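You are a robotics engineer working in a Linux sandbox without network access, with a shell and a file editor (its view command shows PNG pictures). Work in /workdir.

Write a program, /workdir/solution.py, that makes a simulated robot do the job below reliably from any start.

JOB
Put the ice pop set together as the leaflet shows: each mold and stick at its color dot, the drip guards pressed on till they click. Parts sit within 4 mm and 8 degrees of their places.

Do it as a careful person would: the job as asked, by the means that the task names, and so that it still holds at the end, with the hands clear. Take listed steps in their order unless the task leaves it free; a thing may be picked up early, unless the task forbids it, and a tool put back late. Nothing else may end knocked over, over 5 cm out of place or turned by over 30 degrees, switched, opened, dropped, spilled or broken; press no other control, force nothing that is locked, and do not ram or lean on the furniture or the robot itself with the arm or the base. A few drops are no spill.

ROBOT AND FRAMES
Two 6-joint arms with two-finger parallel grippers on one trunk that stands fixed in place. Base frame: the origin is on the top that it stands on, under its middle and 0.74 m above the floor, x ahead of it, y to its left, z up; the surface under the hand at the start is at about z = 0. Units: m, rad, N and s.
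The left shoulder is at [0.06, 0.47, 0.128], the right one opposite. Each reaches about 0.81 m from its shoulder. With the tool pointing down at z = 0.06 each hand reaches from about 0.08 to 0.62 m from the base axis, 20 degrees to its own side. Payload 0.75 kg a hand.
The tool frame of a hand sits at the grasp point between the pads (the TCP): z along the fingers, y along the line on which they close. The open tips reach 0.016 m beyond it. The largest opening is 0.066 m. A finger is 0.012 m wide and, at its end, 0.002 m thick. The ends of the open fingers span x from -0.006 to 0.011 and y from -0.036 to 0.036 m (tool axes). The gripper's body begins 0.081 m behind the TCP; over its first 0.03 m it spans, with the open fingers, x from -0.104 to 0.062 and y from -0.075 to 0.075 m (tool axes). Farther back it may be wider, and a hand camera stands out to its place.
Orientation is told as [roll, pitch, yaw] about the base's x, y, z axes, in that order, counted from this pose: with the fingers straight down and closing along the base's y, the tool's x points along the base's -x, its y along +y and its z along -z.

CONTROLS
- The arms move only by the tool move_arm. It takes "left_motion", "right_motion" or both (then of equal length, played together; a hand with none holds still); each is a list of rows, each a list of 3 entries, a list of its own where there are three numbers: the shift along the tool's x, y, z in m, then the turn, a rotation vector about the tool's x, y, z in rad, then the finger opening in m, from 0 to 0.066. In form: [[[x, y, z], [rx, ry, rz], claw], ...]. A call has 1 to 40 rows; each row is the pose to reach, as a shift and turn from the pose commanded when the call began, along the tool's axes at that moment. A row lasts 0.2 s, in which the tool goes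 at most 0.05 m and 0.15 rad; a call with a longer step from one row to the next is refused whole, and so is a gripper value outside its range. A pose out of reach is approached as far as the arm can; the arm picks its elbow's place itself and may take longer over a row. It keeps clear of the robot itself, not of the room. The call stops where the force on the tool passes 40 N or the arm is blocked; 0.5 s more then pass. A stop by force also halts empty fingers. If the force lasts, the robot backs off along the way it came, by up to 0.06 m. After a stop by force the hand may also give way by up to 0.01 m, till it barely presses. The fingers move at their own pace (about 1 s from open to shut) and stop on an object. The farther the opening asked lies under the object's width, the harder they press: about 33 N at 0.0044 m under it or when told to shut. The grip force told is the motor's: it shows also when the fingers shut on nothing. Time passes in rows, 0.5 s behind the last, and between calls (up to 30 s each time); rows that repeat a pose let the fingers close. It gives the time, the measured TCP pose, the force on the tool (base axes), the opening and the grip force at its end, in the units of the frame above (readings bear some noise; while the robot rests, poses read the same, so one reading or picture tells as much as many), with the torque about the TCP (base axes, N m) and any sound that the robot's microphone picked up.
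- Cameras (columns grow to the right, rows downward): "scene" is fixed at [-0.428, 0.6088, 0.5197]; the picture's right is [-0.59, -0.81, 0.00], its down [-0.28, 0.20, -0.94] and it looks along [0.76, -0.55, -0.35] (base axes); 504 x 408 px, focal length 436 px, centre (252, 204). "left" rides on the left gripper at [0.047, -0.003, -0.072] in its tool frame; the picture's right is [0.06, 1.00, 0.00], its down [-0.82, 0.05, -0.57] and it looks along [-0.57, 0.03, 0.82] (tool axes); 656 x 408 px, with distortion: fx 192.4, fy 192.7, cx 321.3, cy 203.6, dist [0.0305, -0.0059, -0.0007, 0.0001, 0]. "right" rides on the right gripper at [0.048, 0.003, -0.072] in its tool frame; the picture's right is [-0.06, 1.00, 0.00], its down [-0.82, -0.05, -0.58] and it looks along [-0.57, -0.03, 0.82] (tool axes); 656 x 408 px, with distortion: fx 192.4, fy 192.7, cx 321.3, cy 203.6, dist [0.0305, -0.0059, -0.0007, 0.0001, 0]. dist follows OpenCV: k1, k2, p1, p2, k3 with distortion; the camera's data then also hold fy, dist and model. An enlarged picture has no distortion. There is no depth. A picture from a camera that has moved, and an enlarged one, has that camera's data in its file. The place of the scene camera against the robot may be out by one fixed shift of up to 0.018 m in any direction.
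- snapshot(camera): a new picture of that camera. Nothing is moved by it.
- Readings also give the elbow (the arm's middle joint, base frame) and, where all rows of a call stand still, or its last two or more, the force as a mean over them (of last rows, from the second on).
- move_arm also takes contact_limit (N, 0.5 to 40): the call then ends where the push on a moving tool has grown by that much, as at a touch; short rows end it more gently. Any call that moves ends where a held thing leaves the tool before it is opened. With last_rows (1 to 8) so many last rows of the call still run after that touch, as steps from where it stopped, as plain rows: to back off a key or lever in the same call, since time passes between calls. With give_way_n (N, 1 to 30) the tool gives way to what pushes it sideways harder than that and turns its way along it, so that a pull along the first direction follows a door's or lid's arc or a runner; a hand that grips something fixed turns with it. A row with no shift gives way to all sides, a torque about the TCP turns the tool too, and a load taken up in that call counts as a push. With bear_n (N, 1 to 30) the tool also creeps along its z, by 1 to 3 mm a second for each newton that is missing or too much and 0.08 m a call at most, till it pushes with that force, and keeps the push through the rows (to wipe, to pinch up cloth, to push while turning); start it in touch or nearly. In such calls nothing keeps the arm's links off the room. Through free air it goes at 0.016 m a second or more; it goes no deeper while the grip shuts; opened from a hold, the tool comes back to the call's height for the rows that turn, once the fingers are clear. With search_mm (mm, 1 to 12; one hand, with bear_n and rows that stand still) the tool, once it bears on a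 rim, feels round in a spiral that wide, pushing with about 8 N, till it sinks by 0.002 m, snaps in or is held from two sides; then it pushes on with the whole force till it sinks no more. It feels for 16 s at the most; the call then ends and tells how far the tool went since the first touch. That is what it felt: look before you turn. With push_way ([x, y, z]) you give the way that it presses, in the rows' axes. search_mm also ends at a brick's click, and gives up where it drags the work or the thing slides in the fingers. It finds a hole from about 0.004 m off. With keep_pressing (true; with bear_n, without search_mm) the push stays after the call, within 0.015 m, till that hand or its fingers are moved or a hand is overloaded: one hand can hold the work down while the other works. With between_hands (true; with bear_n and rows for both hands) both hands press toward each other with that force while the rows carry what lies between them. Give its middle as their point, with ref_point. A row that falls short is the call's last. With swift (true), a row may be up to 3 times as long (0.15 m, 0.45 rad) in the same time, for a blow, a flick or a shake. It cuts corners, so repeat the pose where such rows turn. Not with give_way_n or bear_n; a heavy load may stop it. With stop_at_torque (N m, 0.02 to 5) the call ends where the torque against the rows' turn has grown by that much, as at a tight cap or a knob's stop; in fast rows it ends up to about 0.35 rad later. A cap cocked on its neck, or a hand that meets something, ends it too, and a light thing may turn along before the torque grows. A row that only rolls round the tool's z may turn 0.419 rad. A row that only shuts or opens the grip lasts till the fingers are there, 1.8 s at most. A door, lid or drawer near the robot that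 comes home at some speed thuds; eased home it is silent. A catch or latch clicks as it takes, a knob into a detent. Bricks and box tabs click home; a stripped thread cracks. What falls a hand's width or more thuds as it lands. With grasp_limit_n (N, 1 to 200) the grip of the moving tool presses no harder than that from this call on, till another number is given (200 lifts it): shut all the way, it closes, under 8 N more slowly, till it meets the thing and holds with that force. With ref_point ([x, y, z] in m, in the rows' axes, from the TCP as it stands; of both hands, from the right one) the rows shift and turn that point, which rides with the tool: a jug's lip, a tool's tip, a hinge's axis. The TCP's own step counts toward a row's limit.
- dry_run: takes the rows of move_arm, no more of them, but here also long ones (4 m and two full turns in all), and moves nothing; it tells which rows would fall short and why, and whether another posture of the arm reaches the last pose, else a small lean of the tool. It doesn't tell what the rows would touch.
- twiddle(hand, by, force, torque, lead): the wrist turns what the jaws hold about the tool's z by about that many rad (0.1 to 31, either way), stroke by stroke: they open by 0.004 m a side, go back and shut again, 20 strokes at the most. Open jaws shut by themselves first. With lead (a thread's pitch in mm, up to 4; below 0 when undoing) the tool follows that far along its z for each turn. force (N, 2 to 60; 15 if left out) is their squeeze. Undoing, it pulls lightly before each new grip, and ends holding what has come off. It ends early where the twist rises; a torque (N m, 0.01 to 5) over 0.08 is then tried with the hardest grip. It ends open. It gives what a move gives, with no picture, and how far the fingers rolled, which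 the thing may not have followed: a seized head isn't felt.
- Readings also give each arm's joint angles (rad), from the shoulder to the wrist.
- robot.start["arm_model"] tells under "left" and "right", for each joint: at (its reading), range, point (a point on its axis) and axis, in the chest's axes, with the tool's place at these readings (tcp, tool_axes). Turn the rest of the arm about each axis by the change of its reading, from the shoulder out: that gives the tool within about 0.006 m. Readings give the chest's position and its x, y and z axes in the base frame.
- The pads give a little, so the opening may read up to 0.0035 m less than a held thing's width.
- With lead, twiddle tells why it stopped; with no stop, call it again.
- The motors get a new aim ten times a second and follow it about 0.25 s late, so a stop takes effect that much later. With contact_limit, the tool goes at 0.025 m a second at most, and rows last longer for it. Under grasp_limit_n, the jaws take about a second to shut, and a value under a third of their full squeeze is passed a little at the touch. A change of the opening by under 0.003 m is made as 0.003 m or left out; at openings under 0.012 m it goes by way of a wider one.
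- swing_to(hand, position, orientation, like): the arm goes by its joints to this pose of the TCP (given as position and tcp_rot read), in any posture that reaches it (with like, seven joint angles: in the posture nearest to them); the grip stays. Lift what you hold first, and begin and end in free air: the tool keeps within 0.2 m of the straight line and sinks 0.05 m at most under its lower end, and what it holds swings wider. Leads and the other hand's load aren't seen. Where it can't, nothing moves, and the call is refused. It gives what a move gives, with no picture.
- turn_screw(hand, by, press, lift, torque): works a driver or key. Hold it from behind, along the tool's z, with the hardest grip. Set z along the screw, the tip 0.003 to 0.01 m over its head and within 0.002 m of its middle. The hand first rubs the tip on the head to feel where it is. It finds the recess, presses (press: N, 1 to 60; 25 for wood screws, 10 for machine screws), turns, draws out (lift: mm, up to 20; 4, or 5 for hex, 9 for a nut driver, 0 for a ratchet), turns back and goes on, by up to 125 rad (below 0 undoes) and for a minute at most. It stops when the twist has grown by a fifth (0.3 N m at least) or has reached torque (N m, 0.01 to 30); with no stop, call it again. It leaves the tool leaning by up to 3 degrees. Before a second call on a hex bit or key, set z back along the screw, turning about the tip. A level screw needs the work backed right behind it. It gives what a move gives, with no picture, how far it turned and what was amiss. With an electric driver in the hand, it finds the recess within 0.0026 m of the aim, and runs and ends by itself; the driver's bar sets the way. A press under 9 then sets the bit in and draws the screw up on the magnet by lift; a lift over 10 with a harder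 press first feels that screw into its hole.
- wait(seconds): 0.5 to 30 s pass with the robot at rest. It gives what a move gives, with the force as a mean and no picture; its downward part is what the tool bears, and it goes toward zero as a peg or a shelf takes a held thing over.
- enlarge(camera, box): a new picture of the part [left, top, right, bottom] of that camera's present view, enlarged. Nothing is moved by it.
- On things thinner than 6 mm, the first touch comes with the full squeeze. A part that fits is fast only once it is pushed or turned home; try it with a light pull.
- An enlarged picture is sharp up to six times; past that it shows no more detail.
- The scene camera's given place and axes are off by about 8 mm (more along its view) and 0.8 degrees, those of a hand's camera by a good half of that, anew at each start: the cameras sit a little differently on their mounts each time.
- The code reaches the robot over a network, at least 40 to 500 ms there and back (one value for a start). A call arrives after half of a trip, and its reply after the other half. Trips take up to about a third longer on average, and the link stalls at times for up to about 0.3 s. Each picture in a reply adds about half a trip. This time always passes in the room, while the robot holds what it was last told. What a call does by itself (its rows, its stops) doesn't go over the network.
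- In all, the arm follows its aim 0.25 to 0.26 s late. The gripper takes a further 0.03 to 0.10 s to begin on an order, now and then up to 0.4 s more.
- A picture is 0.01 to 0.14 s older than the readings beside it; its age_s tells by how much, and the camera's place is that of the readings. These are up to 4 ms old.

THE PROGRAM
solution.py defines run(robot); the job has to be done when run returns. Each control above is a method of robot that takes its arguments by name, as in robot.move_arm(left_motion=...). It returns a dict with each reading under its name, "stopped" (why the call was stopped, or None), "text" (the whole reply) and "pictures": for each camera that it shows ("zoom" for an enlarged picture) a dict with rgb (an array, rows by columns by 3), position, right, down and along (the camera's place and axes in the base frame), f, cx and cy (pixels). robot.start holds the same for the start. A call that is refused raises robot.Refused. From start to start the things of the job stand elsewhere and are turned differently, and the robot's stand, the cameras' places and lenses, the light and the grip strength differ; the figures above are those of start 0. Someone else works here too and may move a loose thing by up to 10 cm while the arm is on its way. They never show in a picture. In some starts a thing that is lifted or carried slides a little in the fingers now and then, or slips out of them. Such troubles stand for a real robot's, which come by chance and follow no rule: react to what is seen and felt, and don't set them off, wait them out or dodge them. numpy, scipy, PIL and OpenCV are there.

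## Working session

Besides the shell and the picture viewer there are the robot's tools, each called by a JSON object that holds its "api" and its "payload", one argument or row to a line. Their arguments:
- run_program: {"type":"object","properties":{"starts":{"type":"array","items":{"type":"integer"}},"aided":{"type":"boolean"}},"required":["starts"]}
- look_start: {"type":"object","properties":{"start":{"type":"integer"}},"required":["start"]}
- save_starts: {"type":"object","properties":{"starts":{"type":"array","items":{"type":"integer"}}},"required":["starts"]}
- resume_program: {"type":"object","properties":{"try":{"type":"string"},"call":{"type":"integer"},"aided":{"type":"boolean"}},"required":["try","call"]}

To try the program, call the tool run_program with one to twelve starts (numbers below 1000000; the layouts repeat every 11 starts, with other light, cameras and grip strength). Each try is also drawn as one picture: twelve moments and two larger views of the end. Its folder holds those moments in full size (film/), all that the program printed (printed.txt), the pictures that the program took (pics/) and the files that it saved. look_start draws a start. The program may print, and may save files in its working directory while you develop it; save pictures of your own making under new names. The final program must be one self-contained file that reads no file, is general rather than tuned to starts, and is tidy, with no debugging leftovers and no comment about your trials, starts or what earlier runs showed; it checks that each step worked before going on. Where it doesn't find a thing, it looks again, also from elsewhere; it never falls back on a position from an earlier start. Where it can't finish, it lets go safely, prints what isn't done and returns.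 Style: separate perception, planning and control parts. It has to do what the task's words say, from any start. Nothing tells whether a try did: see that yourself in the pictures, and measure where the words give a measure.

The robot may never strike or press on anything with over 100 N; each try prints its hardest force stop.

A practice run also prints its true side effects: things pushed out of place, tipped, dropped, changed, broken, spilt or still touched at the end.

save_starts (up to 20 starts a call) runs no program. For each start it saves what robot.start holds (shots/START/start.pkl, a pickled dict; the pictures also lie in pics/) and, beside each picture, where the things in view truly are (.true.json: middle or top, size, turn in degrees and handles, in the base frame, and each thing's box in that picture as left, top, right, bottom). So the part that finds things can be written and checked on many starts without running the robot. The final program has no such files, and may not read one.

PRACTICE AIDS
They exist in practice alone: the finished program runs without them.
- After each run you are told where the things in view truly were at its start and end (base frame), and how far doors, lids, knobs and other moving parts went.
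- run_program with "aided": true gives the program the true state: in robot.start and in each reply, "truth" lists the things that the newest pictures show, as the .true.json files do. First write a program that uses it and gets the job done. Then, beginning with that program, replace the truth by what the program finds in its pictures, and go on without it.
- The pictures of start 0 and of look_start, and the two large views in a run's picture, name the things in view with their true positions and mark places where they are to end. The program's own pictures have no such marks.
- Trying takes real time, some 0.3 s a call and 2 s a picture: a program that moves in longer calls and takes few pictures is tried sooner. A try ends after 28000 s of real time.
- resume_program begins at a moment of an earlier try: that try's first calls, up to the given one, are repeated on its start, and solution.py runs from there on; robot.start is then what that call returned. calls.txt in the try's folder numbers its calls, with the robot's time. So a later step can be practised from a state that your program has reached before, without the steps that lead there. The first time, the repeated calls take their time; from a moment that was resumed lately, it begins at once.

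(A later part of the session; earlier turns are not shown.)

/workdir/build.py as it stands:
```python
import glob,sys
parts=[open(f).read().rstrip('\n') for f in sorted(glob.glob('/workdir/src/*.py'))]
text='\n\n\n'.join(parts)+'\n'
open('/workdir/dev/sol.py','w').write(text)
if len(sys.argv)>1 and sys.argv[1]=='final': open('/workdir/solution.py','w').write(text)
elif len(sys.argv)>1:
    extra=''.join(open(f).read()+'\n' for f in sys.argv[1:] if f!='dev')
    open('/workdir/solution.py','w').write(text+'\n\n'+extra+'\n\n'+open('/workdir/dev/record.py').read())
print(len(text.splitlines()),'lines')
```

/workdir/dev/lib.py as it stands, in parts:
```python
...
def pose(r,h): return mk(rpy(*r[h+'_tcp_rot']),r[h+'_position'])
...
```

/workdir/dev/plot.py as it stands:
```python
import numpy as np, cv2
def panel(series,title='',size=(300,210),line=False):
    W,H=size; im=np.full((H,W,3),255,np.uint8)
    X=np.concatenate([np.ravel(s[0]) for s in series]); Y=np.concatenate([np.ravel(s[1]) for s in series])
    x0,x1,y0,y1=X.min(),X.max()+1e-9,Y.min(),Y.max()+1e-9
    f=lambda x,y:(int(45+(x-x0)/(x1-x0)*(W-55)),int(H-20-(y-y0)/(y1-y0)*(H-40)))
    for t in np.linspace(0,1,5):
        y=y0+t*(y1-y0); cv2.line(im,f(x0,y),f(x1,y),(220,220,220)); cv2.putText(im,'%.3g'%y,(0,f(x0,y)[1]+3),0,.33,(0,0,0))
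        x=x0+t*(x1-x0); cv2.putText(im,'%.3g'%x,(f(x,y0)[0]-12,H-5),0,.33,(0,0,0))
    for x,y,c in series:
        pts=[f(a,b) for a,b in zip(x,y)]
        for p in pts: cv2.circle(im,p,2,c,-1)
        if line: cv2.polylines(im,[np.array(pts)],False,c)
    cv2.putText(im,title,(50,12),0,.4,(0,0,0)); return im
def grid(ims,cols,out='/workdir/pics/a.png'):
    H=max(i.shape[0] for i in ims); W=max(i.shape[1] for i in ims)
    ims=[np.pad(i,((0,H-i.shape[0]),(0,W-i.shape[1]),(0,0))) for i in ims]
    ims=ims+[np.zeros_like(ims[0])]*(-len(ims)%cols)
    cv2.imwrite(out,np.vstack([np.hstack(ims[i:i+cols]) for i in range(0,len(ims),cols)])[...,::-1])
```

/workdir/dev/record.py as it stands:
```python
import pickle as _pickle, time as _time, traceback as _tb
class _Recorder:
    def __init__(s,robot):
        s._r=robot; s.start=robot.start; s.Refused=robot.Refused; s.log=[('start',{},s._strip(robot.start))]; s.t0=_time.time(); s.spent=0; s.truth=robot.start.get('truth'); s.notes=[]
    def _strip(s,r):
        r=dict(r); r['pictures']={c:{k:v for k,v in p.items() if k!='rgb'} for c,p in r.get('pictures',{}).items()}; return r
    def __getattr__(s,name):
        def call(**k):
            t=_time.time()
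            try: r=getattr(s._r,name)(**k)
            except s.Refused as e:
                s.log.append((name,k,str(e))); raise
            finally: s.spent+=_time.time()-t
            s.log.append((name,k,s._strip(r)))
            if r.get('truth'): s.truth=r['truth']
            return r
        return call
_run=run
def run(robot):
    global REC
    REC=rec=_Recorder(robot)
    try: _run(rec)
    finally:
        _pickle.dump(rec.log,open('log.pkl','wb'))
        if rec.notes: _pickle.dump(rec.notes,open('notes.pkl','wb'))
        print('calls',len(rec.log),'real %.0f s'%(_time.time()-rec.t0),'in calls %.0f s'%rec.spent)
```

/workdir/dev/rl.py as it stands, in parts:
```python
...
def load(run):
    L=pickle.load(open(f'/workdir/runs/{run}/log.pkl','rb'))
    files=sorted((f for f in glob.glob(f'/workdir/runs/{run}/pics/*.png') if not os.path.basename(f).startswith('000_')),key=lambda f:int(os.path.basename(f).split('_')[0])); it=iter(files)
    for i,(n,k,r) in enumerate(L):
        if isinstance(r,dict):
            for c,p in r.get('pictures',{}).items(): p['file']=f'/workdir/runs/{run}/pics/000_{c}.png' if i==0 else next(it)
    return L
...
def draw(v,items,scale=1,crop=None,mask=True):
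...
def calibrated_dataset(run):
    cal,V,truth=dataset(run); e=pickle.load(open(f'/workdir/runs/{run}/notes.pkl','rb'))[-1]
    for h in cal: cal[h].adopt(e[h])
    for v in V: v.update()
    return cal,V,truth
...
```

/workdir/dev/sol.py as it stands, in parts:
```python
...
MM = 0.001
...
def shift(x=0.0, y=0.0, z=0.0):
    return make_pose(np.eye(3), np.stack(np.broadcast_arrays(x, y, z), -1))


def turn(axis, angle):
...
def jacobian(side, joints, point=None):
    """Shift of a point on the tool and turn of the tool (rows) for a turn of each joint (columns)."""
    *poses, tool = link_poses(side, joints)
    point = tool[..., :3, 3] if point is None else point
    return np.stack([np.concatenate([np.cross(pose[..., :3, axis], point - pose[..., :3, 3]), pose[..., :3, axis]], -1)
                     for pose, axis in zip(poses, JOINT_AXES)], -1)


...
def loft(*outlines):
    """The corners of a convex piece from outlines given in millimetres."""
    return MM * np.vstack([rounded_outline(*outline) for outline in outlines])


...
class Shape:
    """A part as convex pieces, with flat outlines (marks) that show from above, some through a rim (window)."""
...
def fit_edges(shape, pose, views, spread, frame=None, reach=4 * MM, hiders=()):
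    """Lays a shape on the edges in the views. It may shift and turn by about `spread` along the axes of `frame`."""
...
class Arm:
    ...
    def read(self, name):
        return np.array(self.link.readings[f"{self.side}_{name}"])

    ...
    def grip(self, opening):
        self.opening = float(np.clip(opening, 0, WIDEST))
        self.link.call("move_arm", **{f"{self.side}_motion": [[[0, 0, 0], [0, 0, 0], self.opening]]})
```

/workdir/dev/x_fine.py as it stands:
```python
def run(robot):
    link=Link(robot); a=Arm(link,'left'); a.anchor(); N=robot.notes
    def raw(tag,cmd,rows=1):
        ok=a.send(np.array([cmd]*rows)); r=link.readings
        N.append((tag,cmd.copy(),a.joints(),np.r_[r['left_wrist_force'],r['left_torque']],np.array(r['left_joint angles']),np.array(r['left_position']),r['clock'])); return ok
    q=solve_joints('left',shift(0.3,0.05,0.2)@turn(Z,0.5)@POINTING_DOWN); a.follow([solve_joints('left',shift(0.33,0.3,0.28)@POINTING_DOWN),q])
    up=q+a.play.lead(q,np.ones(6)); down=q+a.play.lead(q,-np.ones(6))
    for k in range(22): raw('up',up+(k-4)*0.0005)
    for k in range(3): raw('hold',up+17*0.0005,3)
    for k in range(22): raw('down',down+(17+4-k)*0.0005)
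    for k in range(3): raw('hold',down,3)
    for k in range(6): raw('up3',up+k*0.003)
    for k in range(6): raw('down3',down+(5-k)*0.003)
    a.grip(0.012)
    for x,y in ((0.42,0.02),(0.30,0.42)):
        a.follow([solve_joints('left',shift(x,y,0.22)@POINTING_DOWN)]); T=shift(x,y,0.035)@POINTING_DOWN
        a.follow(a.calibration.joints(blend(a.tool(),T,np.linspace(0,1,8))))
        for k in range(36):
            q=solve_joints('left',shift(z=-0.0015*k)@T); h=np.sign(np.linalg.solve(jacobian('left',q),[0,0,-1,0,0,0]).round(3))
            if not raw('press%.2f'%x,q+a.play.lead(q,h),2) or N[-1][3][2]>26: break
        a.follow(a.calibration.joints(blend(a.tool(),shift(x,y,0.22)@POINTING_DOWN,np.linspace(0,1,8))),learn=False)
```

{"api": "run_program", "payload": {
  "starts": [0],
  "aided": true
}}

```text
start 0: the program crashed; ended at 58 s after 65 calls; force stops 0; side effects: none; picture: runs/017_start0/film.png
truly, at the start (base frame, m): ice pop stand middle [0.239, -0.045, 0.009], turned 107.0 degrees; ice pop mold middle [0.472, 0.3, 0.012], turned -170.0 degrees; ice pop stick middle [0.35, -0.318, 0.064], turned -90.0 degrees; ice pop mold middle [0.216, 0.189, 0.053], turned 94.0 degrees; ice pop stick middle [0.35, -0.444, 0.064], turned -90.0 degrees; ice pop mold middle [0.352, 0.158, 0.053], turned -90.0 degrees; ice pop stick middle [0.35, -0.256, 0.064], turned -90.0 degrees; ice pop mold middle [0.275, 0.279, 0.053], turned -139.0 degrees; ice pop stick middle [0.35, -0.382, 0.064], turned -90.0 degrees; drip guard middle [0.262, -0.239, 0.017], turned -179.0 degrees; drip guard middle [0.245, -0.319, 0.017], turned -90.0 degrees; drip guard middle [0.285, -0.392, 0.017], turned -124.0 degrees; drip guard middle [0.201,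 -0.481, 0.013], turned -109.0 degrees; stick board middle [0.295, -0.35, 0.022], turned -90.0 degrees; leaflet middle [0.554, -0.396, 0.133], turned -89.0 degrees; mold board middle [0.3, 0.2, 0.012], turned -90.0 degrees
truly, at the end (base frame, m): ice pop stand middle [0.239, -0.045, 0.009], turned 107.0 degrees; ice pop mold middle [0.472, 0.3, 0.012], turned -170.0 degrees; ice pop stick middle [0.35, -0.318, 0.064], turned -90.0 degrees; ice pop mold middle [0.216, 0.189, 0.053], turned 94.0 degrees; ice pop stick middle [0.35, -0.444, 0.064], turned -90.0 degrees; ice pop mold middle [0.352, 0.158, 0.053], turned -90.0 degrees; ice pop stick middle [0.35, -0.256, 0.064], turned -90.0 degrees; ice pop mold middle [0.275, 0.279, 0.053], turned -139.0 degrees; ice pop stick middle [0.35, -0.382, 0.064], turned -90.0 degrees; drip guard middle [0.262, -0.239, 0.017], turned -179.0 degrees; drip guard middle [0.245, -0.319, 0.017], turned -90.0 degrees; drip guard middle [0.285, -0.392, 0.017], turned -124.0 degrees; drip guard middle [0.201, -0.481, 0.013], turned -109.0 degrees; mold board middle [0.3, 0.2, 0.012], turned -90.0 degrees; stick board middle [0.295, -0.35, 0.022], turned -90.0 degrees; leaflet middle [0.554, -0.396, 0.133], turned -89.0 degrees
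  r = _umath_linalg.det(a, signature=signature)
calls 66 real 58 s in calls 57 s
Traceback (most recent call last):
  File "solution.py", line 1009, in run
    try: _run(rec)
         ~~~~^^^^^
  File "solution.py", line 979, in run
    a.follow([solve_joints('left',shift(x,y,0.22)@POINTING_DOWN)]); T=shift(x,y,0.035)@POINTING_DOWN
    ~~~~~~~~^^^^^^^^^^^^^^^^^^^^^^^^^^^^^^^^^^^^^^^^^^^^^^^^^^^^^^
  File "solution.py", line 929, in follow
    distance, angle = apart(tools[:-1], tools[1:])
                      ~~~~~^^^^^^^^^^^^^^^^^^^^^^^
  File "solution.py", line 81, in apart
    twist = to_twist(invert(first) @ second)
  File "solution.py", line 61, in to_twist
    vector = Rotation.from_matrix(pose[..., :3, :3].reshape(-1, 3, 3)).as_rotvec()
             ~~~~~~~~~~~~~~~~~~~~^^^^^^^^^^^^^^^^^^^^^^^^^^^^^^^^^^^^^
  File "scipy/spatial/transform/_rotation.pyx", line 1159, in scipy.spatial.transform._rotation.Rotation.from_matrix
numpy.linalg.LinAlgError: SVD did not converge
```

```bash
cd /workdir && python - <<'E'
s=open('dev/x_fine.py').read()
i=s.index("    up=q+"); j=s.index("    a.grip(")
s=s[:i]+s[j:]
s=s.replace("((0.42,0.02),(0.30,0.42))","((0.37,0.02),(0.30,0.42))").replace("shift(x,y,0.22)","shift(x,y,0.16)")
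open('dev/x_fine.py','w').write(s)
E
python build.py dev dev/x_fine.py; cd dev; python - <<'E'
from rl import *
from plot import *
N=pickle.load(open('/workdir/runs/017_start0/notes.pkl','rb')); c=np.array([n[1] for n in N]); q=np.array([n[2] for n in N]); c=(c-q[0])*1000; q=(q-q[0])*1000; k=np.arange(len(N))
grid([panel([(k,c[:,j],(255,0,0)),(k,q[:,j],(0,0,255))],'j%d cmd red, q blue'%j,(520,330),True) for j in range(6)],3)
print(np.array([n[5] for n in N])[:22].T*1000); print(np.diff([n[6] for n in N])[:5])
E
```

```text
961 lines
[[300.2 300.5 300.6 300.6 300.7 300.5 301.  301.3 301.3 301.4 301.9 301.9 302.1 302.3 302.6 302.7 303.1 303.1 303.6 303.8 303.7 304.1]
 [ 51.   50.8  50.8  50.8  50.6  51.8  51.8  51.6  51.6  51.7  52.1  52.2  52.4  52.7  53.   53.1  53.3  53.5  54.3  54.8  55.   55.3]
 [201.1 199.7 199.5 199.3 199.3 195.5 195.8 195.7 195.5 195.3 194.5 194.4 194.2 193.8 193.6 193.3 193.  192.8 191.7 191.2 191.  190.7]]
[0.8 0.8 0.7 0.8 0.9]
```

{"api": "run_program", "payload": {
  "starts": [0],
  "aided": true
}}

```text
start 0: the program ran to its end; ended at 66 s after 52 calls; force stops 0; side effects: none; picture: runs/018_start0/film.png
truly, at the start (base frame, m): ice pop stand middle [0.239, -0.045, 0.009], turned 107.0 degrees; ice pop mold middle [0.472, 0.3, 0.012], turned -170.0 degrees; ice pop stick middle [0.35, -0.318, 0.064], turned -90.0 degrees; ice pop mold middle [0.216, 0.189, 0.053], turned 94.0 degrees; ice pop stick middle [0.35, -0.444, 0.064], turned -90.0 degrees; ice pop mold middle [0.352, 0.158, 0.053], turned -90.0 degrees; ice pop stick middle [0.35, -0.256, 0.064], turned -90.0 degrees; ice pop mold middle [0.275, 0.279, 0.053], turned -139.0 degrees; ice pop stick middle [0.35, -0.382, 0.064], turned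 -90.0 degrees; drip guard middle [0.262, -0.239, 0.017], turned -179.0 degrees; drip guard middle [0.245, -0.319, 0.017], turned -90.0 degrees; drip guard middle [0.285, -0.392, 0.017], turned -124.0 degrees; drip guard middle [0.201, -0.481, 0.013], turned -109.0 degrees; stick board middle [0.295, -0.35, 0.022], turned -90.0 degrees; leaflet middle [0.554, -0.396, 0.133], turned -89.0 degrees; mold board middle [0.3, 0.2, 0.012], turned -90.0 degrees
truly, at the end (base frame, m): ice pop stand middle [0.239, -0.045, 0.009], turned 107.0 degrees; ice pop mold middle [0.472, 0.3, 0.012], turned -170.0 degrees; ice pop stick middle [0.35, -0.318, 0.064], turned -90.0 degrees; ice pop mold middle [0.216, 0.189, 0.053], turned 94.0 degrees; ice pop stick middle [0.35, -0.444, 0.064], turned -90.0 degrees; ice pop mold middle [0.352, 0.158, 0.053], turned -90.0 degrees; ice pop stick middle [0.35, -0.256, 0.064], turned -90.0 degrees; ice pop mold middle [0.275, 0.279, 0.053], turned -139.0 degrees; ice pop stick middle [0.35, -0.382, 0.064], turned -90.0 degrees; drip guard middle [0.262, -0.239, 0.017], turned -179.0 degrees; drip guard middle [0.245, -0.319, 0.017], turned -90.0 degrees; drip guard middle [0.285, -0.392, 0.017], turned -124.0 degrees; drip guard middle [0.201, -0.481, 0.013], turned -109.0 degrees; mold board middle [0.3, 0.2, 0.012], turned -90.0 degrees; stick board middle [0.295, -0.35, 0.022], turned -90.0 degrees; leaflet middle [0.554, -0.396, 0.133], turned -89.0 degrees
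calls 53 real 55 s in calls 55 s
```

View /workdir/pics/a.png

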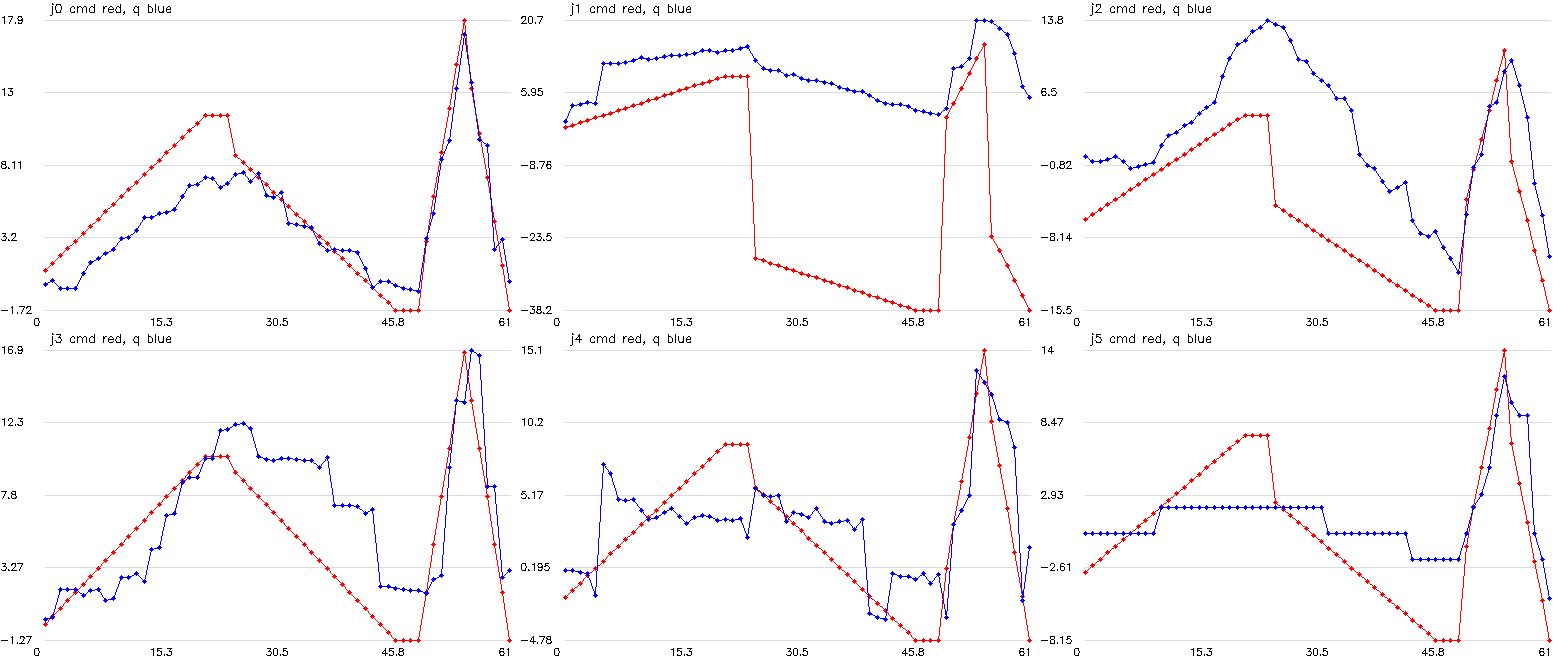

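```bash
cd /workdir/dev; python - <<'E'
from rl import *
N=pickle.load(open('/workdir/runs/018_start0/notes.pkl','rb'))
for tag in ('press0.37','press0.30'):
    M=[n for n in N if n[0]==tag]; print(tag,M[0][2].round(2))
    for n in M[8:]: print((n[5]*1000).round(1),'lead',((n[1]-n[2])*1000).round(1),'F',n[3][:3].round(0),'tau',(S.jacobian('left',n[2]).T@n[3]).round(1))
E
```

```text
press0.37 [-0.97  0.78  1.02  0.    1.35 -0.97]
[369.6  20.1  24.1] lead [ 0.5 -1.7 -4.   0.8 -0.3 -0.3] F [ 2. -3.  4.] tau [ 0.2 -2.2 -1.8 -0.  -0.4 -0.1]
[369.7  20.   22. ] lead [ 0.4 -2.1 -5.4  0.8  2.4 -0.3] F [ 2. -3.  4.] tau [-0.1 -2.4 -2.1 -0.1 -0.6 -0. ]
[369.6  20.3  18.9] lead [ 0.3 -6.1 -3.3  0.7  0.1 -0.3] F [ 1. -2.  4.] tau [-0.2 -1.9 -1.3 -0.1 -0.1 -0. ]
[369.9  19.8  18.5] lead [ 0.4 -4.7 -2.1  0.7  0.7 -0.3] F [ 2. -2.  4.] tau [ 0.1 -2.  -1.5 -0.  -0.2 -0. ]
[369.9  19.9  17.6] lead [ 0.3 -2.8 -3.7  0.7  1.4 -0.3] F [ 2. -4.  4.] tau [-0.3 -2.3 -2.1 -0.1 -0.7 -0. ]
[369.9  19.9  16.4] lead [ 0.3 -2.9 -2.5  0.7 -0.1 -0.3] F [ 2. -3.  6.] tau [-0.4 -3.6 -2.6 -0.1 -0.4  0. ]
[369.9  19.8  16.4] lead [ 0.4 -0.8 -1.3  0.7 -2.7 -0.3] F [ 4. -4. 10.] tau [ 0.4 -6.  -4.4  0.2 -0.9 -0. ]
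[369.9  19.7  16.3] lead [ 0.4  1.4 -0.5  0.8 -4.5 -0.3] F [ 2. -4. 12.] tau [-0.3 -6.9 -4.5 -0.1 -0.5  0. ]
[369.9  19.6  16.3] lead [ 0.5  3.   1.5  0.8 -8.  -0.3] F [ 3. -4. 15.] tau [-0.2 -8.4 -5.4 -0.1 -0.6 -0. ]
[369.9  19.5  16.3] lead [  0.6   5.2   2.6   0.8 -10.3  -0.3] F [ 3. -4. 15.] tau [-0.  -8.2 -5.2 -0.  -0.5 -0. ]
[369.8  19.4  16.3] lead [  0.8   7.4   3.6   0.9 -13.   -0.3] F [ 1. -2. 18.] tau [-0.1 -9.4 -5.3 -0.  -0.  -0. ]
[369.8  19.4  16.4] lead [  0.8   9.4   5.3   0.9 -16.6  -0.3] F [-2.  3. 16.] tau [ 0.2 -8.2 -3.4  0.2  0.9 -0. ]
[369.8  19.4  16.4] lead [  0.8  11.3   7.    0.9 -20.2  -0.3] F [-4.  4. 18.] tau [-0.6 -8.9 -3.4 -0.2  1.5 -0.1]
[369.8  19.4  16.3] lead [  0.8  13.4   7.8   0.9 -22.6  -0.3] F [-2.  4. 19.] tau [ 0.2 -9.2 -3.6  0.1  1.5 -0. ]
[369.9  19.2  16. ] lead [  0.3  14.5   9.9   2.7 -25.3  -0.3] F [-0. -1. 23.] tau [ -0.4 -11.9  -6.1  -0.1   0.5  -0. ]
[369.9  19.2  16. ] lead [  0.3  16.8  10.7   2.7 -27.9  -0.3] F [-2.  0. 24.] tau [ -0.6 -12.2  -5.8  -0.2   1.   -0.1]
[369.8  19.2  16.1] lead [  0.4  22.1   6.2   2.8 -25.1  -0.3] F [-0. -1. 25.] tau [ -0.3 -13.   -6.8  -0.    0.5  -0.1]
[369.8  19.2  16.1] lead [  0.4  24.3   7.3   2.8 -28.   -0.3] F [-6.  8. 22.] tau [ -0.3 -10.6  -3.2  -0.1   2.5  -0.1]
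[369.8  19.1  16.1] lead [  0.5  26.2   8.9   2.8 -31.3  -0.3] F [-5.  7. 27.] tau [ -0.2 -13.1  -4.8  -0.    2.3  -0.1]
press0.30 [-0.2  -0.13  2.43 -0.    0.85 -0.2 ]
[300.5 420.   23.9] lead [ 0.9  2.5  4.9 -1.7 -7.3 -3.2] F [ 2. -1.  6.] tau [-0.1 -1.3 -1.6 -0.1 -0.1 -0. ]
[300.2 420.1  21.5] lead [ 0.8  0.5  3.  -1.8 -3.9 -3.2] F [ 2. -1.  5.] tau [-0.1 -1.3 -1.8 -0.1 -0.2 -0. ]
[300.3 420.3  20. ] lead [ 0.2 -0.3  3.8 -2.1 -4.8 -3.2] F [ 1. -0.  4.] tau [-0.  -0.9 -1.   0.   0.1  0. ]
[300.8 420.   18.6] lead [ 0.7 -1.6  5.8 -1.8 -5.6 -3.2] F [ 2. -0.  5.] tau [ 0.1 -1.2 -1.8  0.  -0.2 -0. ]
[300.6 420.1  17.7] lead [ 0.5  1.4  5.2 -1.9 -7.1 -3.2] F [ 1. -2.  6.] tau [-0.3 -1.3 -1.5 -0.2  0.  -0. ]
[300.9 420.   16.1] lead [ 0.6  0.4  5.8 -1.9 -6.3 -3.2] F [ 1.  0. 12.] tau [ 0.1 -2.7 -2.4  0.   0.1 -0. ]
[300.8 420.   15.9] lead [  0.7   4.9   6.7  -1.8 -11.2  -3.2] F [-0.  0. 19.] tau [ 0.  -4.3 -3.5  0.1  0.4  0. ]
[300.8 420.   15.8] lead [  0.7   9.1   8.5  -1.8 -17.4  -3.2] F [-3. -0. 26.] tau [-0.2 -5.6 -3.9  0.   1.   0. ]
```

```bash
cd /workdir
cd dev; python - <<'E'
from rl import *
from plot import grid
cal,V,truth=calibrated_dataset('016_start0'); loft=S.loft; MM=S.MM
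B=S.Shape('b',[loft((85,105,10,0),(85,105,10,8))],[loft((85,105,10,8))]+[loft(o)+(x*MM,y*MM,0) for x in(-42,42) for y in(-52,52) for o in ((17.5,28.5,0,24),(12.5,23.5,0,24))],marks_only=True)
T=S.shift(.3,.196,0)@S.turn(2,-np.pi/2); f=S.fit_edges(B,T,[V[14],V[17],V[15]],[.004,.004,1e-4,1e-4,1e-4,.05],reach=.006); print(f.pose[:3,3],f.quality)
H=S.Shape('h',[loft((9,13,0,8),(9,13,0,43))]); T2=S.shift(.3485,-.260,0)@S.turn(2,-np.pi/2)
grid([draw(V[i],[(B,f.pose)],1.1,None,False) for i in (14,17)]+[draw(V[i],[(H,T2)],1.1,None,False) for i in (32,34)],2)
E
```

```text
[ 0.3    0.196 -0.   ] 0.8375053988815211
```

```bash
cd /workdir; ls; wc -l src/*.py
```

```text
build.py
dev
pics
runs
shots
solution.py
src
start0
summ.py
  121 src/a_geometry.py
  103 src/b_robot.py
  113 src/c_parts.py
  283 src/d_perception.py
   83 src/e_calibration.py
   91 src/f_planning.py
  155 src/h_control.py
  949 total
```

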